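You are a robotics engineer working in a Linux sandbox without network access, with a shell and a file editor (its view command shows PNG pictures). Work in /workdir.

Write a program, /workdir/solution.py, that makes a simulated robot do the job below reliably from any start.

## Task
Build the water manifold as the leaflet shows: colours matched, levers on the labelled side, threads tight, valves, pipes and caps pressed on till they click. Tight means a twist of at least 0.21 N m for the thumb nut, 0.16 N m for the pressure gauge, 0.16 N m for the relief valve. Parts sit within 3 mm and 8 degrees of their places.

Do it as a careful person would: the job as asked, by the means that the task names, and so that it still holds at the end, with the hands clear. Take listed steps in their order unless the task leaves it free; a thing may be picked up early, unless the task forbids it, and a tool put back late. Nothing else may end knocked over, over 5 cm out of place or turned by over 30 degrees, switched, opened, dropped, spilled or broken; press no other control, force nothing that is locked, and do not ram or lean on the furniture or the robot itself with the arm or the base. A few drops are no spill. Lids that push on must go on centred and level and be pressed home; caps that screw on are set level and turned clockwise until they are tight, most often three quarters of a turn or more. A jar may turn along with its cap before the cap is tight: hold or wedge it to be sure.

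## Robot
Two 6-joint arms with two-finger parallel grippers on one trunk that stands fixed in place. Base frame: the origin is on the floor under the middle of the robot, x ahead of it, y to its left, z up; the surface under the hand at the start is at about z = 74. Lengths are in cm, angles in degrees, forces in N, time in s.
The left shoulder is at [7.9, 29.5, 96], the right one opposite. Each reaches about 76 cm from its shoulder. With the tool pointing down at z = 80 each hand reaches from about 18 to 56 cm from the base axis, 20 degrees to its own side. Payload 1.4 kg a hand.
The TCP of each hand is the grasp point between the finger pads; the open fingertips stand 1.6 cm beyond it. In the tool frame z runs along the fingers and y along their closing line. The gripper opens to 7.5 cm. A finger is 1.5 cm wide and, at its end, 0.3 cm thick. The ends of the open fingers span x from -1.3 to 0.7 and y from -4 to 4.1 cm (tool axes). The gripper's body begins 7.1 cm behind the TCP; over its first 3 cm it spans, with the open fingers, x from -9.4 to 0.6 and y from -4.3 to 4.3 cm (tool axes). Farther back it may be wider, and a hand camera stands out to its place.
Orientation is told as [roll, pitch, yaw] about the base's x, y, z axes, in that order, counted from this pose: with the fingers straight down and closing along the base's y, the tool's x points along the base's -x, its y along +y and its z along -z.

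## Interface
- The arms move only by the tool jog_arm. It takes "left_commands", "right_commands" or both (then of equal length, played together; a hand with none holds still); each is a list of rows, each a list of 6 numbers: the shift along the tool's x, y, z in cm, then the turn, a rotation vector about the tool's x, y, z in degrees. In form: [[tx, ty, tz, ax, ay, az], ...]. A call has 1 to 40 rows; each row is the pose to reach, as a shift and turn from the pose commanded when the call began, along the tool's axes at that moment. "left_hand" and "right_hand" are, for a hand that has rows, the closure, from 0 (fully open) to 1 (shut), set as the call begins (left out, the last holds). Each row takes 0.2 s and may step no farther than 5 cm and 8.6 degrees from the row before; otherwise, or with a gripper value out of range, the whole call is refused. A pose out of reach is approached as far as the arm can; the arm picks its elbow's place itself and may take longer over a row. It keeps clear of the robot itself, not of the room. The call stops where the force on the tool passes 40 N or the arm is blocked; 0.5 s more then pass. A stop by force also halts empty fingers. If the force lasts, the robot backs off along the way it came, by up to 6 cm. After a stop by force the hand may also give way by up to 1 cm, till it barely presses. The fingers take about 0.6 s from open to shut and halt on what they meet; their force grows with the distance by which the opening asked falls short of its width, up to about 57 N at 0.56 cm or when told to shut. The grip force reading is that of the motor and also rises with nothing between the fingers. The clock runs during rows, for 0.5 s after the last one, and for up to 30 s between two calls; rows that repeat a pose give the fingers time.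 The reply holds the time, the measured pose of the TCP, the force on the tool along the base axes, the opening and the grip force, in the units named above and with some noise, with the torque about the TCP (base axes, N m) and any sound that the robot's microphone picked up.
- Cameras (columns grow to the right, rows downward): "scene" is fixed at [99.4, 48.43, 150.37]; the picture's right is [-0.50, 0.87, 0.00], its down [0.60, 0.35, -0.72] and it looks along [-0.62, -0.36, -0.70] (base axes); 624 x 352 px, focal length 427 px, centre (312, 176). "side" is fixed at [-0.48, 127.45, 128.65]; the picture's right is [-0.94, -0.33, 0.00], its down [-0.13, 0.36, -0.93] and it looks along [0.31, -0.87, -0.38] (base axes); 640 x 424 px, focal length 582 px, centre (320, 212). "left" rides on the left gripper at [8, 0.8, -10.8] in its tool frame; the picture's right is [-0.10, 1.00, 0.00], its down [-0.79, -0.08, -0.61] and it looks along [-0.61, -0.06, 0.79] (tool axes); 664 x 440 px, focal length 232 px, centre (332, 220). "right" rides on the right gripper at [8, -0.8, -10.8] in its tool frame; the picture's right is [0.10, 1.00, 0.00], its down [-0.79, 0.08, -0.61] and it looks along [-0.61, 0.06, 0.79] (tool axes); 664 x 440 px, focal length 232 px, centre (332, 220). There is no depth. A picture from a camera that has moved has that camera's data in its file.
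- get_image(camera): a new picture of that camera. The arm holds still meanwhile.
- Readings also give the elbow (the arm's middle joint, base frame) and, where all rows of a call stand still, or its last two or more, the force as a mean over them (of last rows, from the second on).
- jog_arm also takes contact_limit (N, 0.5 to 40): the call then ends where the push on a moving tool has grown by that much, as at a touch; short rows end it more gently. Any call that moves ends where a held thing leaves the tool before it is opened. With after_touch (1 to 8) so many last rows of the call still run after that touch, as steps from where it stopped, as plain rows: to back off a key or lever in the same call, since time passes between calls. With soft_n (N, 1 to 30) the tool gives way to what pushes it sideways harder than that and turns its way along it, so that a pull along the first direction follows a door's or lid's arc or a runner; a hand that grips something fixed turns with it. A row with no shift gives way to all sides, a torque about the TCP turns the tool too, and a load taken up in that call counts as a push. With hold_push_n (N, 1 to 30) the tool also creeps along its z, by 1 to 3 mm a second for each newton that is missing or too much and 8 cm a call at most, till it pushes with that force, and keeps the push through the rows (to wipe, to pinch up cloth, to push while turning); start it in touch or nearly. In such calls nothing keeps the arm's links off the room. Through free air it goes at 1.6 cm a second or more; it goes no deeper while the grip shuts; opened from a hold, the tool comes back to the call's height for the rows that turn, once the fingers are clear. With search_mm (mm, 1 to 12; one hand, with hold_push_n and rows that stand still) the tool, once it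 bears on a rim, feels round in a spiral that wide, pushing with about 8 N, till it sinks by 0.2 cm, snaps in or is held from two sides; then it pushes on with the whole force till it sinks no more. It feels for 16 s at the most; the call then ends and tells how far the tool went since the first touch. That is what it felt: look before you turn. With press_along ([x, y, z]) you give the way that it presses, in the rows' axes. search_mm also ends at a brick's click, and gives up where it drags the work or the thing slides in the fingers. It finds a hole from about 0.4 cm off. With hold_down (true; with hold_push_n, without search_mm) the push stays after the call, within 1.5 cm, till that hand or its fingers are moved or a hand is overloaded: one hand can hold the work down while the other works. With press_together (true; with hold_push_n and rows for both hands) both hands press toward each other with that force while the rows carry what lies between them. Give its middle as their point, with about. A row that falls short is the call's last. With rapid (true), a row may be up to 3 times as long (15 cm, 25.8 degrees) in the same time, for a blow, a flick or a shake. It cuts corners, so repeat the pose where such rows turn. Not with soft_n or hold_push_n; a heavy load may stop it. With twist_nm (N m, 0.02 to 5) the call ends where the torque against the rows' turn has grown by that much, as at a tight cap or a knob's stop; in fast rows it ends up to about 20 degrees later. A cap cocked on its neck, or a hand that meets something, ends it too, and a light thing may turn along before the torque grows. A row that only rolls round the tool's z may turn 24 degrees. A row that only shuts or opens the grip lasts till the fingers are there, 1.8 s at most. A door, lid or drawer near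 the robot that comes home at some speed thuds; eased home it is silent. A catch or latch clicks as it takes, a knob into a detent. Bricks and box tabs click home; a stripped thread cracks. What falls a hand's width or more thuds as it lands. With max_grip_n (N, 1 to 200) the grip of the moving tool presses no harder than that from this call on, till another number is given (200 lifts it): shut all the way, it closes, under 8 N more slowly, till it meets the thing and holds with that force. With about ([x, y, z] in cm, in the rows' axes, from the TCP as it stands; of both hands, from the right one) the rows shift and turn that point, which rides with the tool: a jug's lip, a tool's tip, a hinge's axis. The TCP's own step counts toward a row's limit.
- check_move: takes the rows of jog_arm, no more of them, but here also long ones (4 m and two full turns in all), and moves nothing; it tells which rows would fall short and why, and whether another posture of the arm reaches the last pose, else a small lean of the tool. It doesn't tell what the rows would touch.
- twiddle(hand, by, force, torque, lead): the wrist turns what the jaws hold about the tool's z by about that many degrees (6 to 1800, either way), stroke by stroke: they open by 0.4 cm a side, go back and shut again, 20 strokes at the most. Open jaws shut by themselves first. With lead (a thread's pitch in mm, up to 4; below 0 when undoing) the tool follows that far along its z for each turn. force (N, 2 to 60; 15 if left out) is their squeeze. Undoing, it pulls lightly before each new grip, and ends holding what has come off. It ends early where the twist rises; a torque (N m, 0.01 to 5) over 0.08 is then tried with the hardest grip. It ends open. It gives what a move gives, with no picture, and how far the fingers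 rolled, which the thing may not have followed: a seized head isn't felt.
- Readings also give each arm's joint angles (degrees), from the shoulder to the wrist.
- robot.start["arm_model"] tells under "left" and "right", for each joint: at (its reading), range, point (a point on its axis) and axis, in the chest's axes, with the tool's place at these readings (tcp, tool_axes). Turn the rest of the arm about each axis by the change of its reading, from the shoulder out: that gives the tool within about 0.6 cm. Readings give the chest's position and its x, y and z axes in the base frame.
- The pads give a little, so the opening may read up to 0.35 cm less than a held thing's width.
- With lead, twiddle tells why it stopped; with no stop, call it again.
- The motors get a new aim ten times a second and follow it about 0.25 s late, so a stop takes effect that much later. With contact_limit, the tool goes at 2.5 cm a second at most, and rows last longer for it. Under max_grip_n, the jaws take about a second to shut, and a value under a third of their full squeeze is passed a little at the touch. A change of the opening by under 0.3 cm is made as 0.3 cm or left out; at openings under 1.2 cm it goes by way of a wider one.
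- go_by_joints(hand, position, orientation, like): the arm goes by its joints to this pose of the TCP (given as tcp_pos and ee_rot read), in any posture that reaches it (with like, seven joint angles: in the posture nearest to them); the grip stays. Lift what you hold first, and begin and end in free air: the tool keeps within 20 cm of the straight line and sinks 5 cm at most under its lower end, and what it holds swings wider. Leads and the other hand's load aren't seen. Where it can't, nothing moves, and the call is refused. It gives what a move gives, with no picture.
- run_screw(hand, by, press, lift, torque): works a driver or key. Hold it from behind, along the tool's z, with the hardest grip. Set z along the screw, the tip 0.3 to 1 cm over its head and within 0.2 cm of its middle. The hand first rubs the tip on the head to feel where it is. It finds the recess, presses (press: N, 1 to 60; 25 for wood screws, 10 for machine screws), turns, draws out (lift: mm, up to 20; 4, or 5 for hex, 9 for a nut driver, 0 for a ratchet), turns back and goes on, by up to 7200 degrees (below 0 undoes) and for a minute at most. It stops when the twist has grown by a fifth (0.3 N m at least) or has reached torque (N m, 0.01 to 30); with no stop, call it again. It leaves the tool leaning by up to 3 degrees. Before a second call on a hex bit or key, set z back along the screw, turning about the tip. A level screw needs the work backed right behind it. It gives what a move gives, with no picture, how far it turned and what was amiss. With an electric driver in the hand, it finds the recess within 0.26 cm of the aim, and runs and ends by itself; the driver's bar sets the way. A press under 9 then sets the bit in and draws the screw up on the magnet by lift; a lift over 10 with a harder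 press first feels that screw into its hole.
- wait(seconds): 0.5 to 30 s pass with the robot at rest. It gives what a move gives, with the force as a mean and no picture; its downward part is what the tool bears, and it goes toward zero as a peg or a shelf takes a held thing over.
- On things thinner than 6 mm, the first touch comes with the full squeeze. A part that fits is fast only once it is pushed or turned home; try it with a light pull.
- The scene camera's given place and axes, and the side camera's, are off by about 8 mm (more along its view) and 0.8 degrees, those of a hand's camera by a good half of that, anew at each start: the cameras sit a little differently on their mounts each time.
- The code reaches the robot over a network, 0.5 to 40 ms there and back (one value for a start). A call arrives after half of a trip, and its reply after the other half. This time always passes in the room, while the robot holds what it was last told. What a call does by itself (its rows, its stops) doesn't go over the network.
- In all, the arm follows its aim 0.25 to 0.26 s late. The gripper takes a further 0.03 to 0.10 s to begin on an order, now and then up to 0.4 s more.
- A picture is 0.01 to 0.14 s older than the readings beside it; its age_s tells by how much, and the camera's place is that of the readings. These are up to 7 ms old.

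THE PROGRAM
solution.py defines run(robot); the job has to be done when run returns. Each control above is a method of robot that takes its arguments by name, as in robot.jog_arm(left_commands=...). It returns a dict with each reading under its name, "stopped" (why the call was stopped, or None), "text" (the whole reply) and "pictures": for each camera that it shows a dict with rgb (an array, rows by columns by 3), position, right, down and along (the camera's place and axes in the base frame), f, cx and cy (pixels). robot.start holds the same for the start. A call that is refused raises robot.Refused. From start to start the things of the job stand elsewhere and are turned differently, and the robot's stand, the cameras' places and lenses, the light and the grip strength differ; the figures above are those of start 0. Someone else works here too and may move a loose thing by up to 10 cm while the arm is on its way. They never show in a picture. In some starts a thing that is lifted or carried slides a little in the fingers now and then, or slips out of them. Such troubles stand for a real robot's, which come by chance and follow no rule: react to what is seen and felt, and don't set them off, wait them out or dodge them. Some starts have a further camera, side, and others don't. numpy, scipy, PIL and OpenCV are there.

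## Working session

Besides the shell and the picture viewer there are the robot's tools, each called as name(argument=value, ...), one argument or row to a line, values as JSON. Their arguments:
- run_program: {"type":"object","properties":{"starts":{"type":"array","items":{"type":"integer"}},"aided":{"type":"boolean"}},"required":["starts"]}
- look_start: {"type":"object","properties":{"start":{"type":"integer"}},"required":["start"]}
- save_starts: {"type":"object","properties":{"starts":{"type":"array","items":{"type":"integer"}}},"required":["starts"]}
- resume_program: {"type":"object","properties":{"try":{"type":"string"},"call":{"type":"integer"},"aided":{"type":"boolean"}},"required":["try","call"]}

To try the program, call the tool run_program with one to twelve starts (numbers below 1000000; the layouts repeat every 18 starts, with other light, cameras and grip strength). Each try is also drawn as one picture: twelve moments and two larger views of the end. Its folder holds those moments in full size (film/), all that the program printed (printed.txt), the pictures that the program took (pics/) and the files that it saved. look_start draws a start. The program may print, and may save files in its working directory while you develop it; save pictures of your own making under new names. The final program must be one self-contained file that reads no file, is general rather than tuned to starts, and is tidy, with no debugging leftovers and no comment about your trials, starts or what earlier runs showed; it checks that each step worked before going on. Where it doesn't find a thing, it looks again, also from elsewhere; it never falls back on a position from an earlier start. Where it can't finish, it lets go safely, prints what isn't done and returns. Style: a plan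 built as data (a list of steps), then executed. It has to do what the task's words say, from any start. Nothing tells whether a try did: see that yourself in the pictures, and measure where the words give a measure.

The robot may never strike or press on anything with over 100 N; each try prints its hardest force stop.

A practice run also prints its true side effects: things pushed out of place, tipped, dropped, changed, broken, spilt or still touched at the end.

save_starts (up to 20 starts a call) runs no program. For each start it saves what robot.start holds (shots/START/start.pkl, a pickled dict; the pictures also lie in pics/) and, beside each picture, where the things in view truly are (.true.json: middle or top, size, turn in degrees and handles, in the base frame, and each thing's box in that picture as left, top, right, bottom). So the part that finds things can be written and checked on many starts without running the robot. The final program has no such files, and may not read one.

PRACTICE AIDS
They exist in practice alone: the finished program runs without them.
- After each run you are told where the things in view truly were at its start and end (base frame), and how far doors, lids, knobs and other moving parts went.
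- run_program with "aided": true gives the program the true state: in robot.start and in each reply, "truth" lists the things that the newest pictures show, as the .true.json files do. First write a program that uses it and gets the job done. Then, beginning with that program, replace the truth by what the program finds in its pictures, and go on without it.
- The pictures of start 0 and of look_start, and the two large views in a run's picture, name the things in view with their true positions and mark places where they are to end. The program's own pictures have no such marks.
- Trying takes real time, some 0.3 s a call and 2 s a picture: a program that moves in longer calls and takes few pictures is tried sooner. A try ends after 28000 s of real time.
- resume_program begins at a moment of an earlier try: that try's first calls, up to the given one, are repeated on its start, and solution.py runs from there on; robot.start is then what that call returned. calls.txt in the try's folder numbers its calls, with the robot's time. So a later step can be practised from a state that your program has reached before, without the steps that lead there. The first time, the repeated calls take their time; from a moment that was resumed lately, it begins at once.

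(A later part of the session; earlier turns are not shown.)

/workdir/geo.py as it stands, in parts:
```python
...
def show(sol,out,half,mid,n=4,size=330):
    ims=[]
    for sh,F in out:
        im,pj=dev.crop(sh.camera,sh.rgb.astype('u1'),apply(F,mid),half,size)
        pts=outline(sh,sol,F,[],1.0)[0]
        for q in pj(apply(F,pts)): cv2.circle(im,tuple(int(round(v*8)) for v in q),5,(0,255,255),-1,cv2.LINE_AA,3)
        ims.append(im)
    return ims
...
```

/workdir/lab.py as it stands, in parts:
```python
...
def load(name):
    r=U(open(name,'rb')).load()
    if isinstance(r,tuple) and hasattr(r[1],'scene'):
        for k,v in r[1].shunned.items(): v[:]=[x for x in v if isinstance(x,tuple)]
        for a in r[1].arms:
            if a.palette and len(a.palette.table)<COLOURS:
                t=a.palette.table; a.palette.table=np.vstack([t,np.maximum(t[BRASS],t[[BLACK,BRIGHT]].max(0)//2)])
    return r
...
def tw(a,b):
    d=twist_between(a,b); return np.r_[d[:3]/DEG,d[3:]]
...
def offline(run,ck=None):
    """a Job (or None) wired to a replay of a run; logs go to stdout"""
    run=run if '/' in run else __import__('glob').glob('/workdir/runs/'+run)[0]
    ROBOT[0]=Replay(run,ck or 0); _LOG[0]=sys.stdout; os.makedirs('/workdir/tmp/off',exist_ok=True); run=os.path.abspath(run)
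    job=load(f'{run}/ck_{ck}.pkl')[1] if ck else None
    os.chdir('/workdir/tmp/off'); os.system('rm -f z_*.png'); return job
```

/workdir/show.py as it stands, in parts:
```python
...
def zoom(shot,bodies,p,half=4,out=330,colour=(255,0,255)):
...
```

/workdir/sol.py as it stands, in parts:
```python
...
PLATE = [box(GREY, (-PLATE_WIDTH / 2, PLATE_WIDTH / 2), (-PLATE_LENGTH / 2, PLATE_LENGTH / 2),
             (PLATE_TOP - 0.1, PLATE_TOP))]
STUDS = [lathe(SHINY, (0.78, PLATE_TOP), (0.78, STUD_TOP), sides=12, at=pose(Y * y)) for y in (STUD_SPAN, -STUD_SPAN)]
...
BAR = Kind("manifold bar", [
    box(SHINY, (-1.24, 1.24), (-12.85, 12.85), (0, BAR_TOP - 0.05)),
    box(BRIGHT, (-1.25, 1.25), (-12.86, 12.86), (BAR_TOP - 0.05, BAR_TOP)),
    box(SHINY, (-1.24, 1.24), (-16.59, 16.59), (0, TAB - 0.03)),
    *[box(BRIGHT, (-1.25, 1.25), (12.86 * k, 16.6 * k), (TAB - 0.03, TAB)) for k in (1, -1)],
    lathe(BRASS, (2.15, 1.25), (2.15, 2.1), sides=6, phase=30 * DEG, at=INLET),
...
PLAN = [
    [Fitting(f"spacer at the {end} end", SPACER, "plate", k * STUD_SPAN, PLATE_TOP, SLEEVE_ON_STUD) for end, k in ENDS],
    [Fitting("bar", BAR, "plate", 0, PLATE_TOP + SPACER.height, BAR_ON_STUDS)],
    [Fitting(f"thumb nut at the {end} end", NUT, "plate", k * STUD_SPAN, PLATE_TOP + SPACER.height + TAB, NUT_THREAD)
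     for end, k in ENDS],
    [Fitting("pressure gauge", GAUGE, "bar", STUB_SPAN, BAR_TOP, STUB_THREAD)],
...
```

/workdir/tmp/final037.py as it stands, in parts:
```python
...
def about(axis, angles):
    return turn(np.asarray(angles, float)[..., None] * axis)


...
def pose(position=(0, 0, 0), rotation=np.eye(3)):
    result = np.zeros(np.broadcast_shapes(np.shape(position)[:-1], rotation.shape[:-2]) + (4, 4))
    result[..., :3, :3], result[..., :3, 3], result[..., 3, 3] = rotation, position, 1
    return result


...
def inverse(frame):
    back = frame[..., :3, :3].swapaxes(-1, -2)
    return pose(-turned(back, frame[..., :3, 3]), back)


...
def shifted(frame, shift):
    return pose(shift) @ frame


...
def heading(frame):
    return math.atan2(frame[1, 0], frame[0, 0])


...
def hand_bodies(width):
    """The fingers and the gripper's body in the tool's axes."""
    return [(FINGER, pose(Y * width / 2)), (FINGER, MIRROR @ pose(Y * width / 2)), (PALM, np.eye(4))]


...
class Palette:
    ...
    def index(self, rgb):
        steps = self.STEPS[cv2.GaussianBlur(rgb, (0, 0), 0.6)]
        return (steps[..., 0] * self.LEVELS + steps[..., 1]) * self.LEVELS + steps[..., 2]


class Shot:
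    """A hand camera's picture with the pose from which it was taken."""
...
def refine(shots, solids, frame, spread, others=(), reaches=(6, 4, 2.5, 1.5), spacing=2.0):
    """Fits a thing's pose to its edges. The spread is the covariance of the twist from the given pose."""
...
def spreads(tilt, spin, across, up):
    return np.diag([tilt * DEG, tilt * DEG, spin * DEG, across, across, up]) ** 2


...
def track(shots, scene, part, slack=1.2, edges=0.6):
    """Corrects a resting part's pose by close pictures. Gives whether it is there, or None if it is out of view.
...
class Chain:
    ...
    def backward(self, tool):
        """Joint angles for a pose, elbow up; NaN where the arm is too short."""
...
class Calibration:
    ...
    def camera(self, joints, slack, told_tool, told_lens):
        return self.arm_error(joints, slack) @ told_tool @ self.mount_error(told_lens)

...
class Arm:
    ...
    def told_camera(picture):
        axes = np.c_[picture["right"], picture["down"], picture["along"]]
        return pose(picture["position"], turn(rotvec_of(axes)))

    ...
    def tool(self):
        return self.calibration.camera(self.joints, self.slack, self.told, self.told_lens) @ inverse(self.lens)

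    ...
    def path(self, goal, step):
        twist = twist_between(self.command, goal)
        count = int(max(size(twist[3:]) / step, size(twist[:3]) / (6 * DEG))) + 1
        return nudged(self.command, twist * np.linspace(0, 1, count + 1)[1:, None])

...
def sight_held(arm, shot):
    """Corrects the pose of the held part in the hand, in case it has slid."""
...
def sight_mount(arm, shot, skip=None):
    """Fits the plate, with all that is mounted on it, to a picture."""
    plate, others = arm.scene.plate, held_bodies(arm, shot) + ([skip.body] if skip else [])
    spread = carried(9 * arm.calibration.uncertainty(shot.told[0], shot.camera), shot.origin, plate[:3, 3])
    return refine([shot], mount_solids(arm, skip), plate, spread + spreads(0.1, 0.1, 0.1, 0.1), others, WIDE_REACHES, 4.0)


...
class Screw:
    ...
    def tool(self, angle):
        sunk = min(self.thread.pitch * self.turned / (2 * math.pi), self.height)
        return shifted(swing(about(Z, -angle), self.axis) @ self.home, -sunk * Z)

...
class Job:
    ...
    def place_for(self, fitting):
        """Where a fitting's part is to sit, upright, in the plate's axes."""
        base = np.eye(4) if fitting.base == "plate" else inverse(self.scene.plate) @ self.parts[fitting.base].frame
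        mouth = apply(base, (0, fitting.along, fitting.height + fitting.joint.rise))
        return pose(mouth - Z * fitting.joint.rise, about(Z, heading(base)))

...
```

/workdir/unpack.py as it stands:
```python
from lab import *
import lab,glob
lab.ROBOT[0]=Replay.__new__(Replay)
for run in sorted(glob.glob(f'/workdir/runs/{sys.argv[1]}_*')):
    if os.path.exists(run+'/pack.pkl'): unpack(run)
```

resume_program(
  try="037_start159",
  call=331,
  aided=true,
)

```text
start 159: the program ran to its end; ended at 429 s after 4 calls; force stops 0; side effects: mf bar is still touched; picture: runs/042_start159/film.png
truly, at the start (base frame, cm): mounting plate middle [45.5, -1.0, 76.7], turned -90.0 degrees; manifold bar middle [28.4, -1.8, 76.1], turned -82.0 degrees; spacer sleeve middle [28.3, 32.3, 75.5], turned -47.0 degrees; spacer sleeve middle [29.6, 25.1, 75.5], turned 94.0 degrees; thumb nut middle [29.2, 41.5, 75.2], turned 101.0 degrees; thumb nut middle [35.2, 45.5, 74.8], turned 128.0 degrees; blue lever valve middle [44.5, 34.8, 75.4], turned 129.0 degrees; blue pipe middle [55.8, -38.4, 74.9], turned -6.0 degrees; test cap middle [41.0, -25.1, 75.5], turned -90.0 degrees; red lever valve middle [56.8, 39.7, 75.0], turned -18.0 degrees; red pipe middle [36.5, -50.5, 74.9], turned 91.0 degrees; test cap middle [35.1, -30.0, 75.5], turned -7.0 degrees; white lever valve middle [58.8, 32.5, 75.0], turned -94.0 degrees; white pipe middle [48.5, -25.1, 77.8], turned -90.0 degrees; test cap middle [40.4, -40.8, 75.5], turned 92.0 degrees; green lever valve middle [44.4, 42.8, 76.9], turned 160.0 degrees
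truly, at the end (base frame, cm): mounting plate middle [45.5, -1.0, 76.7], turned -90.0 degrees; manifold bar middle [42.5, -1.1, 79.6], turned -89.0 degrees; spacer sleeve middle [45.5, -16.2, 76.0], turned -78.0 degrees; spacer sleeve middle [45.5, 14.3, 76.0], turned 109.0 degrees; thumb nut middle [29.2, 41.5, 75.2], turned 101.0 degrees; thumb nut middle [35.2, 45.5, 74.8], turned 128.0 degrees; blue lever valve middle [44.5, 34.8, 75.4], turned 129.0 degrees; blue pipe middle [55.8, -38.4, 74.9], turned -6.0 degrees; test cap middle [41.0, -25.1, 75.5], turned -90.0 degrees; red lever valve middle [56.8, 39.7, 75.0], turned -18.0 degrees; red pipe middle [36.5, -50.5, 74.9], turned 91.0 degrees; test cap middle [35.1, -30.0, 75.5], turned -7.0 degrees; white lever valve middle [58.8, 32.5, 75.0], turned -94.0 degrees; white pipe middle [48.5, -25.1, 77.8], turned -90.0 degrees; test cap middle [40.4, -40.8, 75.5], turned 92.0 degrees; green lever valve middle [44.4, 42.8, 76.9], turned 160.0 degrees
{'left_tcp_pos': [27.27, 42.51, 97.84], 'left_ee_rot': [0.7, -0.2, 19.6], 'left_ft_force': [0.2, -0.8, 0.0], 'left_moment': [-0.05, -0.02, 0.02], 'left_width': 7.51, 'left_gripper_force': 0.1, 'left_joint angles': [-28.4, 3.6, 0.0, 101.3, 74.9, 90.7, -8.9], 'right_tcp_pos': [43.64, -1.85, 81.99], 'right_ee_rot': [-0.3, -6.7, 0.2], 'right_ft_force': [3.6, 2.6, -0.3], 'right_moment': [0.53, -0.02, 0.05], 'right_width': 5.94, 'right_gripper_force': 51.9, 'right_joint angles': [35.2, 54.9, 0.0, 59.8, 60.0, 94.1, 34.8]}
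right [{'name': 'mounting plate', 'centre': [45.5, -1.0, 76.7], 'size': [33.6, 9.0, 5.5], 'yaw': -90.0, 'tilt': 0, 'foot_top_z': [74.0, 79.5]}, {'name': 'manifold bar', 'centre': [42.5, -1.1, 79.6], 'size': [33.2, 5.2, 4.3], 'yaw': -89.0, 'tilt': 3, 'foot_top_z': [77.1, 82.1]}]
left [{'name': 'mounting plate', 'centre': [45.5, -1.0, 76.7], 'size': [33.6, 9.0, 5.5], 'yaw': -90.0, 'tilt': 0, 'foot_top_z': [74.0, 79.5]}, {'name': 'manifold bar', 'centre': [42.5, -1.1, 79.6], 'size': [33.2, 5.2, 4.3], 'yaw': -89.0, 'tilt': 3, 'foot_top_z': [77.1, 82.1]}]
scene [{'name': 'mounting plate', 'centre': [45.5, -1.0, 76.7], 'size': [33.6, 9.0, 5.5], 'yaw': -90.0, 'tilt': 0, 'foot_top_z': [74.0, 79.5]}, {'name': 'manifold bar', 'centre': [42.5, -1.1, 79.6], 'size': [33.2, 5.2, 4.3], 'yaw': -89.0, 'tilt': 3, 'foot_top_z': [77.1, 82.1]}]
side [{'name': 'mounting plate', 'centre': [45.5, -1.0, 76.7], 'size': [33.6, 9.0, 5.5], 'yaw': -90.0, 'tilt': 0, 'foot_top_z': [74.0, 79.5]}, {'name': 'manifold bar', 'centre': [42.5, -1.1, 79.6], 'size': [33.2, 5.2, 4.3], 'yaw': -89.0, 'tilt': 3, 'foot_top_z': [77.1, 82.1]}]
```

```bash
cd /workdir; ./py unpack.py 038 >/dev/null; grep -n "== bar" runs/038_start159/dbg.txt; awk '/== bar/{f=1} /== thumb/{f=0} f' runs/038_start159/dbg.txt | cut -c1-190
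```

```text
99:[203] checkpoint == bar sim 297.4
[203] checkpoint == bar sim 297.4
[203]  carry manifold bar [30.46 -2.02 76.18] 1.0 r w5.97 0>0 stop[33. -1.]u
[207]   track manifold bar 0.57 0.77 675 [ 0.17 -0.11 -0.05 -0.16  0.07 -0.  ]
[207]   track manifold bar 0.57 0.77 676 [ 0.17 -0.11 -0.04 -0.16  0.07 -0.  ]
[211]   track manifold bar 0.5 0.77 1376 [ 0.11 -0.22  0.05  0.03  0.02 -0.01]
[211]   track manifold bar 0.5 0.77 1376 [ 0.11 -0.22  0.05  0.03  0.02 -0.01]
[212]   down [-0.12 -0.13  0.32 -0.04 -0.04  0.04] open 7.5 F[-0. -0.  0.]
[213]   shut 5.94 5.97 [ 0.09 -0.2   0.12 -0.01 -0.02  0.08]
[217]   held 723 0.79 [-0.14 -0.29 -0.11 -0.02  0.   -0.02] | other 723 [-0.14 -0.34 -0.11 -0.02  0.   -0.02] 5.94
[220]   held 735 0.8 [ 0.01  0.17 -0.03  0.01 -0.    0.  ] | other 734 [ 0.01  0.19 -0.03  0.01 -0.    0.  ] 5.94
[226]     step [0. 0.] [-0.48 -0.09 -0.14  0.15 -0.05  0.96] push -0.27 F[-2.  0. -4.] T(-13.9 0.0 0.7 t1 y-90)
[227]     step [0. 0.] [-0.38 -0.19 -0.15  0.14 -0.05  0.78] push -0.15 F[ 1.  1. -6.] T(-13.9 0.0 0.5 t1 y-90)
[228]     step [0. 0.] [-0.28 -0.3  -0.16  0.11 -0.08  0.59] push 0.11 F[ 0. -0. -4.] T(-14.0 0.0 0.3 t1 y-90)
[229]     step [0. 0.] [-0.17 -0.39 -0.17  0.09  0.02  0.4 ] push 0.1 F[ 4.  2. -5.] T(-14.0 0.0 0.2 t1 y-90)
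[230]     step [0. 0.] [-0.17 -0.4  -0.17  0.07 -0.    0.21] push 0.11 F[-0.  0. -5.] T(-14.0 0.0 0.0 t0 y-90)
[231]     step [0. 0.] [ 0.22 -0.6  -0.16  0.16  0.15  0.09] push 0.17 F[ 2.  1. -3.] T(-13.9 0.1 0.0 t0 y-90)
[232]     step [0. 0.] [ 0.22 -0.7  -0.19  0.18  0.16  0.06] push 0.27 F[ 3.  2. -2.] T(-13.9 0.1 0.0 t1 y-90)
[233]     step [0. 0.] [ 0.31 -0.9  -0.19  0.15  0.1   0.06] push 0.56 F[ 3.  3. -1.] T(-14.0 0.1 0.0 t1 y-90)
[234]     sink [ 0.31 -1.   -0.18  0.18  0.09  0.09] push 0.53 F[ 3.  2. -1.] T(-14.0 0.0 0.0 t1 y-90)
[235]     sink [ 0.31 -0.9  -0.18  0.16  0.08  0.06] push 0.47 F[-1.  0. -0.] T(-14.0 0.0 0.0 t1 y-90)
[238]  carry manifold bar [33.5  -1.32 76.15] 1.0 r w5.97 -15>-15
[241]   track manifold bar 0.42 0.83 749 [ 0.32 -0.38 -0.19  0.02  0.01  0.09]
[241]   track manifold bar 0.42 0.83 748 [ 0.32 -0.38 -0.2   0.02  0.01  0.09]
[245]   track manifold bar 0.44 0.82 1517 [ 0.03 -0.2   0.03  0.02  0.01 -0.03]
[245]   track manifold bar 0.45 0.82 1521 [ 0.03 -0.2   0.03  0.02  0.01 -0.03]
[248]   down [ 0.03  0.05  0.38  0.02  0.06 -0.05] open 7.5 F[-0. -2.  1.]
[249]   shut 5.94 5.97 [ 0.03 -0.05  0.37 -0.02 -0.01 -0.03]
[253]   held 774 0.82 [-0.1  -0.51 -0.31 -0.01 -0.    0.04] | other 767 [-0.1  -0.05 -0.3   0.02  0.    0.03] 5.94
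[253]   back out 1 [0. 0. 1.] 0.22
[257]   held 755 0.8 [-0.13 -0.11  0.04 -0.01  0.01  0.01] | other 750 [-0.13 -0.11  0.05 -0.01  0.01  0.01] 5.94
[257]   mount 139 176 [ 0.11 -0.03 -0.01 -0.    0.06  0.08]
[266]   held 755 0.8 [-0.01 -0.06  0.01 -0.   -0.   -0.01] | other 729 [-0.04  0.46  0.01  0.02  0.   -0.01] 5.94
[266]   mount 155 194 [ 0.19 -0.01 -0.09  0.06  0.04  0.1 ]
[267]     step [0. 0.] [-0.43 -0.07  0.05  0.02 -0.1   3.27] push -0.37 F[11.  8. -6.] T(-1.1 0.0 6.0 t1 y-90)
[268]     step [0. 0.] [-0.43 -0.07  0.01  0.02 -0.1   3.06] push 0.09 F[ 4.  3. -5.] T(-1.1 0.0 5.8 t1 y-90)
[269]     step [0. 0.] [-0.34 -0.17  0.06  0.03 -0.09  2.83] push 0.07 F[ 6.  3. -4.] T(-1.1 0.0 5.6 t1 y-90)
[270]     step [0. 0.] [-0.34 -0.17  0.05  0.02 -0.06  2.71] push 0.18 F[ 2.  2. -5.] T(-1.1 0.0 5.6 t1 y-90)
[271]     step [0. 0.] [-0.24 -0.27  0.07  0.02 -0.01  2.51] push 0.09 F[ 2.  1. -4.] T(-1.1 0.0 5.4 t1 y-90)
[272]     step [0. 0.] [-0.24 -0.27  0.08  0.02 -0.01  2.3 ] push 0.18 F[ 2.  2. -5.] T(-1.1 0.0 5.2 t1 y-90)
[273]     step [0. 0.] [-0.14 -0.37  0.1  -0.01 -0.    2.01] push 0.29 F[ 1.  0. -5.] T(-1.1 0.0 4.9 t1 y-90)
[274]     step [0. 0.] [-0.14 -0.47  0.09  0.03  0.01  1.74] push 0.42 F[-1. -0. -4.] T(-1.1 0.0 4.7 t0 y-90)
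[275]     sink [ 0.15 -0.68  0.12 -0.2  -0.12  0.67] push -0.29 F[ 5.  4. -4.] T(-1.3 -0.1 3.6 t0 y-90)
[276]     sink [ 0.44 -1.58  0.02 -0.15 -0.17  0.24] push 0.34 F[ 8.  6. -2.] T(-1.3 -0.1 3.0 t1 y-90)
[277]     sink [ 0.43 -2.27 -0.1  -0.08 -0.28  0.18] push 0.72 F[ 4.  3. -2.] T(-1.4 -0.1 3.0 t2 y-90)
[278]     sink [ 0.62 -2.67 -0.15 -0.06 -0.28  0.24] push 0.84 F[ 6.  4. -2.] T(-1.4 -0.1 3.0 t2 y-90)
[279]     sink [ 0.62 -2.77 -0.15 -0.07 -0.31  0.24] push 0.8 F[ 4.  4. -3.] T(-1.4 -0.1 3.0 t2 y-90)
[279]     is in? [ 0.62 -2.77 -0.15 -0.07 -0.31  0.24]
[280]     sink [ 0.62 -2.77 -0.15 -0.07 -0.31  0.21] push 0.99 F[ 6.  6. -2.] T(-1.4 -0.1 3.0 t2 y-90)
[285]   inspect [744, 747, 93] 924 [ 0.07 -0.37  0.07 -0.13 -0.11  0.15] T(-1.3 -0.1 3.1 t0 y-90)
```

```bash
cd /workdir; cat runs/037_start159/pics/343_right.json; echo; cat src/40_arm.py | sed -n 1,400p | grep -n "def look" ; grep -n "def look" -A22 src/50_motion.py | head -90; grep -n "^def refine" -B2 -A60 src/30_vision.py
```

```text
{"position": [34.67, -2.5, 93.67], "right": [-0.096, 0.9944, -0.0454], "down": [0.6956, 0.0997, 0.7115], "along": [0.712, 0.0367, -0.7012], "f": 232.4, "cx": 332.0, "cy": 220.0, "age_s": 0.018}
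228:    def look(self):
229-        self.take(self.robot.wait(seconds=0.5))
230-        picture = self.robot.get_image(camera=self.side)["pictures"][self.side]
231-        told = (self.joints, self.slack, self.told_camera(picture) @ inverse(self.told_lens), self.told_lens)
232-        hand = [(solids, inverse(self.lens) @ frame) for solids, frame in hand_bodies(self.width)]
233-        camera = self.calibration.camera(*told)
234-        if self.palette is None:
235-            self.palette = Palette(wood_colour([Shot(picture, camera, None, hand)]))
236-        return Shot(picture, camera, self.palette, hand, told)
237-
238-    def aimed(self, target, distance, yaw, pitch, roll=0.0, drop=-25 * DEG):
239-        """Tool poses from which the camera shows a point some angle below the picture's middle."""
240-        cameras = tool_pose((0, 0, 0), yaw, pitch, roll) @ self.lens
241-        rays = turned(cameras, [0, math.sin(drop), math.cos(drop)])
242-        cameras[..., :3, 3] = target - rays * np.asarray(distance)[..., None]
243-        return cameras @ inverse(self.lens), rays
244-
245-    def first_free(self, tools, costs):
246-        """The cheapest of some poses that is in reach and clear of everything."""
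247-        joints, obstacles = self.solve(tools), self.scene.obstacles(self.held)
248-        order = np.argsort(costs + 0.1 * np.linalg.norm(joints - self.joints, axis=1))
249-        for k in order[self.chain.margin(joints)[order] > 4 * DEG][:600]:
250-            if self.gap_at(joints[k], obstacles) >= 1.5:
--
254:    def look_at(self, target, distance, along=-Z):
255-        """Takes a picture of a point from about this far and in about this direction."""
256-        yaw, pitch, roll, far = combinations(np.arange(-135, 136, 15) * DEG, np.arange(-45, 21, 10) * DEG,
257-                                             np.arange(-30, 31, 15) * DEG, distance * np.array([0.85, 1, 1.2, 1.5]))
258-        tools, rays = self.aimed(target, far, yaw, pitch, roll)
259-        hidden = np.isfinite(cast([(TRUNK, self.scene.trunk)], target + 2 * Z, -rays)[0])
260-        costs = angle_between(rays, along) + abs(far / distance - 1) + 0.3 * abs(roll) + 5 * hidden
261-        self.travel(self.first_free(tools, costs))
262-        return self.look()
263-
264-
177-
178-
179:def refine(shots, solids, frame, spread, others=(), reaches=(6, 4, 2.5, 1.5), spacing=2.0):
180-    """Fits a thing's pose to its edges. The spread is the covariance of the twist from the given pose."""
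181-    prior, stiffness = frame, np.linalg.inv(spread + 1e-10 * np.eye(6))
182-    information, hits, total = np.zeros((6, 6)), 0, 0
183-    for reach in reaches:
184-        marks, total = [], 0
185-        for shot in shots:
186-            points, pixels, normals, inner = outline(shot, solids, frame, [*others, *shot.fingers()], spacing)
187-            total += len(points)
188-            if len(points):
189-                offsets = find_edges(shot, pixels, normals, inner, reach)
190-                good = np.isfinite(offsets)
191-                marks.append((shot, points[good], (pixels + offsets[:, None] * normals)[good], normals[good]))
192-        if sum(len(mark[1]) for mark in marks) < 8:
193-            return Fit(frame, np.zeros((6, 6)), 0, total)
194-        for scale in max(reach / 4, 0.4) * np.array([3, 1.5, 1, 1]):
195-            misses, slopes = map(np.concatenate, zip(*(edge_misses(frame, *mark) for mark in marks)))
196-            weights = 1 / (1 + (misses / scale) ** 2) ** 2 / scale ** 2 * min(spacing / 6, 1)
197-            information = slopes.T @ (slopes * weights[:, None])
198-            pull = slopes.T @ (weights * misses) + stiffness @ twist_between(frame, prior)
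199-            frame = nudged(frame, np.linalg.solve(information + stiffness, pull))
200-        hits = int((abs(misses) < 0.8).sum())
201-    return Fit(frame, information, hits, total)
202-
203-
204-def edge_misses(frame, shot, points, pixels, normals):
205-    """How far the found edges lie from the model's, in pixels, and how a twist of the thing changes that."""
206-    world = apply(frame, points)
207-    local = (world - shot.origin) @ shot.camera[:3, :3]
208-    flat = local[:, :2] / local[:, 2:]
209-    push = shot.focal / local[:, 2:] * np.c_[normals, -(normals * flat).sum(1)] @ shot.camera[:3, :3].T
210-    misses = ((pixels - shot.centre - shot.focal * flat) * normals).sum(1)
211-    return misses, np.c_[np.cross(world - frame[:3, 3], push), push]
212-
213-
214-def carried(covariance, start, end):
215-    """A twist's covariance about one point, told about another."""
216-    change = np.eye(6)
217-    change[3:, :3] = np.cross(np.eye(3), end - start).T
218-    return change @ covariance @ change.T
219-
220-
221-def spreads(tilt, spin, across, up):
222-    return np.diag([tilt * DEG, tilt * DEG, spin * DEG, across, across, up]) ** 2
223-
224-
```

```bash
cd /workdir; sed -n 1,228p src/50_motion.py; grep -n "class Calibration" -A95 src/40_arm.py
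```

```text
# ---------------------------------------------------------------- moving and looking with one arm

CLEAR = 1.3


class Arm:
    """One arm with its hand camera. Poses are true ones unless they are called told."""

    def __init__(self, robot, side, scene):
        self.robot, self.side, self.sign, self.scene = robot, side, 1 if side == "left" else -1, scene
        self.chain = Chain(robot.start["arm_model"][side], np.array(robot.start["chest position"]))
        self.calibration = Calibration(self.chain)
        self.joints, self.slack, self.held, self.hold, self.held_width = None, 0.0, None, np.eye(4), 0.0
        self.take(robot.wait(seconds=1))
        self.command = self.told
        picture = robot.get_image(camera=side)["pictures"][side]
        self.told_lens = inverse(self.told) @ self.told_camera(picture)
        self.lens = self.told_lens
        self.palette = None

    @staticmethod
    def told_camera(picture):
        axes = np.c_[picture["right"], picture["down"], picture["along"]]
        return pose(picture["position"], turn(rotvec_of(axes)))

    def take(self, reply):
        def reading(name):
            return np.array(reply[f"{self.side}_{name}"], float)
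        rotation = Rotation.from_euler("xyz", reading("ee_rot"), degrees=True).as_matrix()
        self.told = pose(reading("tcp_pos"), rotation @ TOOL_DOWN)
        joints, rough = self.chain.backward(self.told), reading("joint angles")[Chain.JOINTS] * DEG
        if not abs(joints - rough).max() < DEG:
            joints = rough
        if self.joints is not None:
            self.slack = float(np.clip(self.slack - joints[0] + self.joints[0], -Calibration.PLAY, Calibration.PLAY))
        self.joints, self.width = joints, float(reading("width"))
        self.force, self.moment = reading("ft_force"), reading("moment")
        if self.held and any(sound in reply["text"] for sound in ("snap", "click")):
            self.held.clicked = True
        log_force(self, reading("ft_force"), reply)
        return reply

    @property
    def tool(self):
        return self.calibration.camera(self.joints, self.slack, self.told, self.told_lens) @ inverse(self.lens)

    @property
    def load(self):
        """The pose of the held part."""
        return self.tool @ self.hold

    @property
    def lead(self):
        """How far the command lies below the tool; the soft arm pushes the harder the more that is."""
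        return self.told[2, 3] - self.command[2, 3]

    @property
    def link_to_tool(self):
        return self.calibration.mount_error(self.told_lens) @ inverse(self.lens)

    def tool_at(self, joints):
        return self.calibration.arm_error(joints) @ self.chain.forward(joints)[0] @ self.link_to_tool

    def solve(self, tool):
        """The joints that put the tool at a true pose, or at each of many; NaN where it is out of reach."""
        link = tool @ inverse(self.link_to_tool)
        joints = self.chain.backward(inverse(self.calibration.arm_error(self.joints)) @ link)
        for _ in range(3):
            joints = self.chain.backward(inverse(self.calibration.arm_error(joints)) @ link)
        return joints

    def margin(self, tool):
        return self.chain.margin(self.solve(tool))

    def reach(self, tool):
        joints = self.solve(tool)
        if self.chain.margin(joints) < 0:
            raise Trouble(f"the {self.side} arm cannot reach {tool[:3, 3].round(1)}")
        return joints

    def balls_at(self, joints, width):
        """Balls that cover the hand, the wrist and the forearm."""
        points = self.chain.forward(joints)[2].reshape(-1, 6, 3)
        limb = np.vstack([points[:, 4], *[points[:, 3] * (1 - s) + points[:, 2] * s for s in (0, 0.25, 0.5)]])
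        return np.vstack([placed(self.tool_at(joints), hand_balls(width)),
                          placed(self.calibration.foot, balls(limb, 6.0))])

    def own_gap(self, joints, width):
        """How far the hand stays from where the robot would stop it for its own body's sake."""
        return OWN_BODY.gap(placed(self.chain.forward(joints)[0], hand_balls(width)))

    def gap_at(self, joints, obstacles, width=None):
        width = self.width if width is None else width
        spheres = self.balls_at(joints, width)
        if self.held:
            spheres = np.vstack([spheres, placed(self.tool_at(joints) @ self.hold, balls(self.held.kind.skin, 0))])
        return min(obstacles.gap(spheres), 2 * self.own_gap(joints, width))

    def play(self, poses, width=None, **options):
        """Runs through told poses, one a row. Gives the last reply."""
        for first in range(0, len(poses), 40):
            batch = poses[first:first + 40]
            steps = [inverse(self.command) @ told for told in batch]
            rows = [[*map(float, step[:3, 3]), *map(float, rotvec_of(step[:3, :3]) / DEG)] for step in steps]
            if width is not None:
                options[f"{self.side}_hand"] = float(np.clip(1 - width / OPEN, 0, 1))
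            try:
                reply = self.take(self.robot.jog_arm(**{f"{self.side}_commands": rows}, **options))
            except self.robot.Refused as refusal:
                raise Trouble(f"a move of the {self.side} arm was refused: {refusal}") from None
            end = self.told if reply["stopped"] else batch[-1]
            if not reply["stopped"] and (short := re.search(r"\(row (\d+).*short by ([\d.]+)", reply["text"])):
                before, goal = [self.command, *batch][int(short[1]) - 1:][:2]
                step = twist_between(before, goal)
                end = nudged(before, step * max(1 - float(short[2]) / (size(step[3:]) + 1e-6), 0))
                reply["stopped"] = "a row fell short"
            if "leant on" in reply["text"] and not reply["stopped"]:
                reply["stopped"] = "it leant on something"
            self.command = pose(end[:3, 3], turn(rotvec_of(end[:3, :3])))
            if reply["stopped"]:
                break
        return reply

    def relax(self, width=None):
        """Takes off whatever push the arm exerts."""
        self.play([*self.path(self.told, 2.0), self.told], width)

    def sweep(self, start, goal, stride, twist):
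        """Joint angles from one posture to another, in steps no longer than these."""
        count = int(abs(goal - start).max() / twist) + 1
        while True:
            joints = np.linspace(start, goal, count + 1)
            tools = self.chain.forward(joints)[0]
            turns = np.linalg.norm(rotvec_of(tools[1:, :3, :3] @ tools[:-1, :3, :3].swapaxes(1, 2)), axis=1)
            worst = max(turns.max() / twist, np.linalg.norm(np.diff(tools[:, :3, 3], axis=0), axis=1).max() / stride)
            if worst <= 1:
                return joints[1:]
            count = int(count * worst) + 1

    def route(self, goal, width):
        """Postures that lead to a posture through free air, high over the table where that can be done."""
        known, wary, start = self.scene.obstacles(self.held), self.scene.obstacles(self.held, wary=True), self.joints
        need = min(CLEAR, self.gap_at(start, known, width) - 0.1, self.gap_at(goal, known, width) - 0.1)

        def free(a, b, obstacles=known):
            return self.gap_at(self.sweep(a, b, 1.5, 6 * DEG), obstacles, width) >= need

        def escapes(end):
            tool = self.tool_at(end)
            inwards = unit((self.chain.points[0] - tool[:3, 3]) * [1, 1, 0])
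            lifts = [Z * up + inwards * back for up in (3, 6, 9, 13, 18) for back in (0, 3, 8)]
            raised = [joints for joints in self.solve(shifted(tool, lifts)) if self.chain.margin(joints) > 0]
            return [end] + [joints for joints in raised if free(end, joints)]

        if free(start, goal, known if size((self.tool_at(goal) - self.tool)[:2, 3]) < 5 else wary):
            return [goal]
        ends, high = [escapes(start), escapes(goal)], np.array([0, 105, 60, 90]) * DEG
        for obstacles in (wary, known):
            clear = [[joints for joints in each if self.gap_at(joints, obstacles, width) >= need] for each in ends]
            pairs = sorted(itertools.product(*clear), key=lambda pair: size(pair[0] - start) + size(pair[1] - goal))
            ways = pairs[::1 + len(pairs) // 20] + [[a, np.r_[a[0], high, a[5]], np.r_[b[0], high, b[5]], b]
                                                    for a, b in pairs[::-1 - len(pairs) // 8]]
            for way in ways:
                if all(free(a, b, obstacles) for a, b in zip(way, way[1:])):
                    return [*way, goal]
        raise Trouble(f"the {self.side} arm finds no free way")

    def back_out(self, width):
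        """Draws a hand that is close to things straight up or back, till its fingers have room for this opening."""
        obstacles, tool = self.scene.obstacles(self.held), self.tool
        if self.gap_at(self.joints, obstacles, width) > 0.4:
            return
        least = min(self.gap_at(self.joints, obstacles) - 0.15, 0.4)
        for far, way in itertools.product(range(1, 13), (self.scene.way_up(tool), -tool[:3, 2])):
            joints = self.solve(shifted(tool, np.linspace(0, far, 2 * far + 1)[:, None] * way))
            if (self.chain.margin(joints).min() > 0 and self.gap_at(joints[-1], obstacles, width) > 0.9
                    and self.gap_at(joints, obstacles) > least):
                log('  back out', far, way, round(least, 2))
                return self.check(self.shift(far * way, 1.0))

    def travel(self, tool, width=None):
        """Goes to a pose through free air."""
        widest = self.width if width is None else max(width, self.width)
        if not abs(self.chain.backward(self.command) - self.joints).max() < 10 * DEG:
            self.relax()
        self.back_out(widest)
        way = [self.chain.backward(self.command), *self.route(self.reach(tool), widest)]
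        joints = np.vstack([[*self.sweep(a, b, 3.0, 7.5 * DEG), b] for a, b in zip(way, way[1:]) if size(a - b) > 0])
        self.check(self.play(self.chain.forward(joints)[0], width))

    def path(self, goal, step):
        twist = twist_between(self.command, goal)
        count = int(max(size(twist[3:]) / step, size(twist[:3]) / (6 * DEG))) + 1
        return nudged(self.command, twist * np.linspace(0, 1, count + 1)[1:, None])

    def line(self, tool, step=2.0, width=None, **options):
        """Goes straight to a pose."""
        return self.play(self.path(self.chain.forward(self.reach(tool))[0], step), width, **options)

    def shift(self, by, step=2.0, width=None, **options):
        return self.play(self.path(shifted(self.command, by), step), width, **options)

    @property
    def emptied(self):
        """Whether the part that should be held is gone from between the fingers."""
        return self.held is not None and self.width < 0.6 * self.held_width

    def check(self, reply):
        if self.emptied:
            raise Trouble(f"the {self.held.kind.name} slipped out of the {self.side} hand")
        if reply["stopped"]:
            raise Trouble(f"the {self.side} arm was stopped: {reply['stopped']}")

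    def settle(self, tool, within=0.06, height=0.15, rounds=14):
        """Nudges the soft arm till it rests at a pose, but does not lean on what may hold it up."""
        lead = self.command - self.told
        for _ in range(rounds):
            if size((self.command - self.told - lead)[:3, 3]) > 2.5 or self.force[2] > 17:
                log('  held up', self.force, (self.command - self.told - lead)[:3, 3])
                return self.relax()
            miss = twist_between(self.tool, tool)
            if size(miss[3:5]) < within and abs(miss[5]) < height and size(miss[:3]) < 0.8 * DEG:
                return
            miss[3:] *= min(1.0, 1.0 / (size(miss[3:]) + 1e-9))
            miss[:3] *= min(0.6, 3 * DEG / (size(miss[:3]) + 1e-9))
            self.check(self.play([nudged(self.command, 0.8 * miss)]))

    def look(self):
71:class Calibration:
72-    """Where the hand camera truly is, given what the motors tell.
73-
74-    The unknowns are the pose of the arm's foot, the joints' zero errors, their sag under weight and the
75-    camera's pose on the last link. They are fitted to the views of the mounting plate.
76-    """
77-
78-    PRIOR = np.r_[0, -0.9 * DEG, 0, 0, 0, 0, np.zeros(4), np.array([0.05, 0.08, 0.45, 1.0]) * DEG, np.zeros(6)]
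79-    SPREAD = np.r_[np.array([0.3, 0.4, 8.0]) * DEG, 6.0, 6.0, 0.5, np.array([0.9, 0.9, 2.5, 2.5]) * DEG,
80-                   np.array([0.04, 0.08, 0.2, 0.4]) * DEG, np.array([0.6, 0.6, 4.0]) * DEG, 0.6, 0.6, 0.6]
81-    JITTER = np.array([0.09, 0.03, 0.03, 0.04, 0.04, 0.04]) * DEG
82-    PLAY = 0.11 * DEG
83-
84-    def __init__(self, chain):
85-        self.chain, self.values, self.views = chain, self.PRIOR.copy(), []
86-        self.covariance = np.diag(self.SPREAD ** 2)
87-
88-    @property
89-    def foot(self):
90-        """The rigid motion from the told pose of the arm's foot to the true one."""
91-        return pose(self.values[3:6]) @ swing(turn(self.values[:3]), self.chain.points[0])
92-
93-    @property
94-    def give(self):
95-        """How far each joint bends for a N m without its motor telling."""
96-        return np.r_[0, self.values[10:14], 0]
97-
98-    def arm_error(self, joints, slack=0.0):
99-        """The rigid motion from the told pose of the last link to the true one."""
100-        values = self.values
101-        told, axes, points = self.chain.forward(joints)
102-        bent = joints + np.r_[slack, values[6:10], 0] + self.give * self.chain.weight_torques(told, axes, points)
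103-        return self.foot @ self.chain.forward(bent)[0] @ inverse(told)
104-
105-    def mount_error(self, told_lens):
106-        """The camera's true pose in the told axes of the tool."""
107-        return nudged(told_lens, self.values[14:])
108-
109-    def camera(self, joints, slack, told_tool, told_lens):
110-        return self.arm_error(joints, slack) @ told_tool @ self.mount_error(told_lens)
111-
112-    def sensitivity(self, joints, camera):
113-        """The camera's twist for each unknown, and the covariance that the joints' play adds."""
114-        tool, axes, points = self.chain.forward(joints)
115-        at, none = camera[:3, 3], np.zeros((3, 3))
116-        by_joint = np.c_[axes, np.cross(axes, at - points)]
117-        weights = self.chain.weight_torques(tool, axes, points)[1:5, None]
118-        rows = np.vstack([np.c_[np.eye(3), np.cross(np.eye(3), at - points[0])], np.c_[none, np.eye(3)],
119-                          by_joint[1:5], by_joint[1:5] * weights,
120-                          np.c_[tool[:3, :3].T, none], np.c_[none, tool[:3, :3].T]])
121-        play = by_joint.T @ np.diag(self.JITTER ** 2) @ by_joint
122-        return rows.T, play + np.diag([0.03 * DEG] * 3 + [0.02] * 3) ** 2
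123-
124-    def uncertainty(self, joints, camera):
125-        slopes, play = self.sensitivity(joints, camera)
126-        return slopes @ self.covariance @ slopes.T + play
127-
128-    @property
129-    def agreeing(self):
130-        """How many of the views the calibration explains."""
131-        misses = [(twist_between(self.camera(*view), seen), weight) for view, seen, _, weight in self.views]
132-        return sum(miss @ weight @ miss < 60 for miss, weight in misses)
133-
134-    def learn(self, told, camera, information):
135-        """Adds a measured camera pose and fits the unknowns anew."""
136-        slopes, play = self.sensitivity(told[0], camera)
137-        weight = np.linalg.inv(np.linalg.inv(information + 1e-3 * np.eye(6)) + play)
138-        self.views.append((told, camera, slopes, weight))
139-        for _ in range(3):
140-            normal = np.diag(self.SPREAD ** -2.0)
141-            pull = normal @ (self.PRIOR - self.values)
142-            for view, seen, slopes, weight in self.views:
143-                miss = twist_between(self.camera(*view), seen)
144-                trust = 1.0 if seen is camera and _ == 0 else 1 / (1 + miss @ weight @ miss / 40)
145-                normal = normal + trust * slopes.T @ weight @ slopes
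146-                pull = pull + trust * slopes.T @ weight @ miss
147-            self.covariance = np.linalg.inv(normal)
148-            self.values = self.values + self.covariance @ pull
149-
150-
```

```bash
cd /workdir; cat > tmp/b159.py <<'E'
import sys,json,cv2; sys.path.insert(0,'/workdir')
from lab import *
import lab,show
job=offline('038_start159',203); arm=job.arms[1]; sc=job.scene
def shot_of(n,width):
    p=json.load(open(f'/workdir/runs/037_start159/pics/{n}_right.json')); p['rgb']=cv2.imread(f'/workdir/runs/037_start159/pics/{n}_right.png')[:,:,::-1].copy()
    told=arm.told_camera(p)@inverse(arm.told_lens); arm.told=told; arm.joints=arm.chain.backward(told); arm.width=width
    t=(arm.joints,0.0,told,arm.told_lens)
    hand=[(s,inverse(arm.lens)@f) for s,f in hand_bodies(width)]
    return Shot(p,arm.calibration.camera(*t),arm.palette,hand,t)
bar=[p for p in sc.parts if p.kind is BAR][0]
bar.frame=pose([33.5,-1.3,74.0],about(Z,heading(sc.plate)))
s1=shot_of(331,7.5); print(track([s1],sc,bar)); s2=shot_of(334,7.5); print(track([s1,s2],sc,bar,0.5),bar.frame[:3,3])
s=shot_of(340,5.94); arm.held=bar
fit=refine([s],BAR.solids,shifted(bar.frame,[0,0,4]),spreads(2,2,1,2),(),(20,14,10,6,4,2.5,1.5)); print(fit.hits,fit.share,fit.frame[:3,3])
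arm.hold=inverse(arm.tool)@fit.frame
place=job.place_for(PLAN[1][0]); ims=[]
for n in (340,343,352):
    s=shot_of(n,5.94); print(n,'tool',arm.tool[:3,3],'load',arm.load[:3,3], 'seat',(sc.plate@place)[:3,3]); sight_held(arm,s)
    f=sight_mount(arm,s); print('  mount',f.hits,f.total,tw(sc.plate@place,f.frame@place),'load from seat',tw(sc.plate@place,arm.load))
    ims.append(show.zoom(s,[(PLATE+STUDS,f.frame),(BAR.solids,arm.load)],arm.load[:3,3],20,660))
cv2.imwrite('/workdir/tmp/b.png',np.hstack(ims)[:,:,::-1])
E
./py tmp/b159.py
```

```text
[203]   track manifold bar 0.41 0.81 732 [ 0.3  -0.36 -0.1  -0.14  0.04  0.05]
[203]   track manifold bar 0.41 0.81 729 [ 0.31 -0.35 -0.1  -0.14  0.04  0.05]
True
[203]   track manifold bar 0.46 0.83 1539 [ 0.01 -0.26  0.04  0.01  0.    0.01]
[203]   track manifold bar 0.46 0.83 1541 [ 0.01 -0.26  0.04  0.01  0.    0.  ]
True [33.37 -1.26 74.05]
77 0.09565217391304348 [33.36 -0.78 77.81]
340 tool [31.36 -2.71 79.94] load [33.36 -0.78 77.81] seat [46.3  -1.49 77.  ]
[203]   held 77 0.1 [-0.11  0.37  0.28 -0.03 -0.01  0.01] | other 55 [ 0.51 26.58  0.14  0.54 -0.02  0.19] 5.94
  mount 33 43 [ 0.24 -0.05  0.03  0.07  0.18  0.05] load from seat [  2.92  -0.25  -3.08 -12.94   0.71   0.81]
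343 tool [44.61 -1.76 84.3 ] load [46.54  0.25 82.2 ] seat [46.3  -1.49 77.  ]
[203]   held 69 0.09 [-0.61 -0.16 -0.27 -0.08  0.04 -0.09] | other 189 [ 1.15 26.3  -1.64  0.13 -0.01 -0.5 ] 5.94
  mount 137 257 [ 0.15 -0.1  -0.27  0.14 -0.06  0.05] load from seat [ 4.01  0.22 -1.82  0.24  1.74  5.2 ]
352 tool [44.7  -2.01 83.69] load [46.6   0.02 81.57] seat [46.3  -1.49 77.  ]
[203]   held 37 0.05 [ 0.02  0.42 -0.22  0.03  0.01  0.06] | other 196 [ 0.95 26.25 -0.71  0.08  0.03 -0.73] 5.94
  mount 139 255 [ 0.17 -0.07 -0.24  0.03  0.01  0.02] load from seat [ 3.65  0.43 -1.15  0.3   1.51  4.57]
```

```bash
cd /workdir; ./py - <<'E'
s=open('tmp/b159.py').read()
a=s.index("fit=refine([s]"); b=s.index("arm.hold=")
s=s[:a]+"""fits=[refine([s],BAR.solids,shifted(bar.frame,[dx,dy,dz]),spreads(2,2,1,2),(),(10,6,4,2.5,1.5)) for dx in np.arange(-3,1.1,.7) for dy in (-1.5,-.7,0) for dz in np.arange(1,5,.7)]
fit=max(fits,key=lambda f:f.hits); print(fit.hits,fit.share,fit.frame[:3,3],tw(bar.frame,fit.frame))
"""+s[b:]
open('tmp/b159.py','w').write(s)
E
./py tmp/b159.py
```

```text
[203]   track manifold bar 0.41 0.81 732 [ 0.3  -0.36 -0.1  -0.14  0.04  0.05]
[203]   track manifold bar 0.41 0.81 729 [ 0.31 -0.35 -0.1  -0.14  0.04  0.05]
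True
[203]   track manifold bar 0.46 0.83 1539 [ 0.01 -0.26  0.04  0.01  0.    0.01]
[203]   track manifold bar 0.46 0.83 1541 [ 0.01 -0.26  0.04  0.01  0.    0.  ]
True [33.37 -1.26 74.05]
767 0.8159574468085107 [31.7  -2.99 75.28] [-3.02  2.59 -0.7  -1.67 -1.74  1.22]
340 tool [31.36 -2.71 79.94] load [31.7  -2.99 75.28] seat [46.3  -1.49 77.  ]
[203]   held 769 0.82 [-0.04  0.08 -0.12  0.06  0.04 -0.01] | other 756 [-0.03  0.58 -0.09  0.08  0.04 -0.02] 5.94
  mount 88 109 [ 0.38  0.07 -0.05  0.15  0.17  0.14] load from seat [ -2.7    2.05  -0.63 -14.66  -1.46  -1.72]
343 tool [44.61 -1.76 84.3 ] load [44.85 -1.9  79.63] seat [46.3  -1.49 77.  ]
[203]   held 745 0.79 [ 0.04 -0.05 -0.02  0.02  0.01 -0.01] | other 747 [ 0.03  0.32 -0.01  0.03  0.01 -0.01] 5.94
  mount 135 147 [ 0.14 -0.09 -0.27  0.14 -0.06  0.05] load from seat [-1.67  2.38  0.68 -1.47 -0.41  2.64]
352 tool [44.7  -2.01 83.69] load [44.91 -2.17 79.03] seat [46.3  -1.49 77.  ]
[203]   held 751 0.8 [ 0.14 -0.03  0.01 -0.01 -0.01  0.02] | other 751 [ 0.14 -0.03  0.01 -0.01 -0.01  0.02] 5.94
  mount 136 153 [ 0.17 -0.02 -0.25  0.03  0.01  0.02] load from seat [-2.17  2.54  1.32 -1.37 -0.68  2.01]
```

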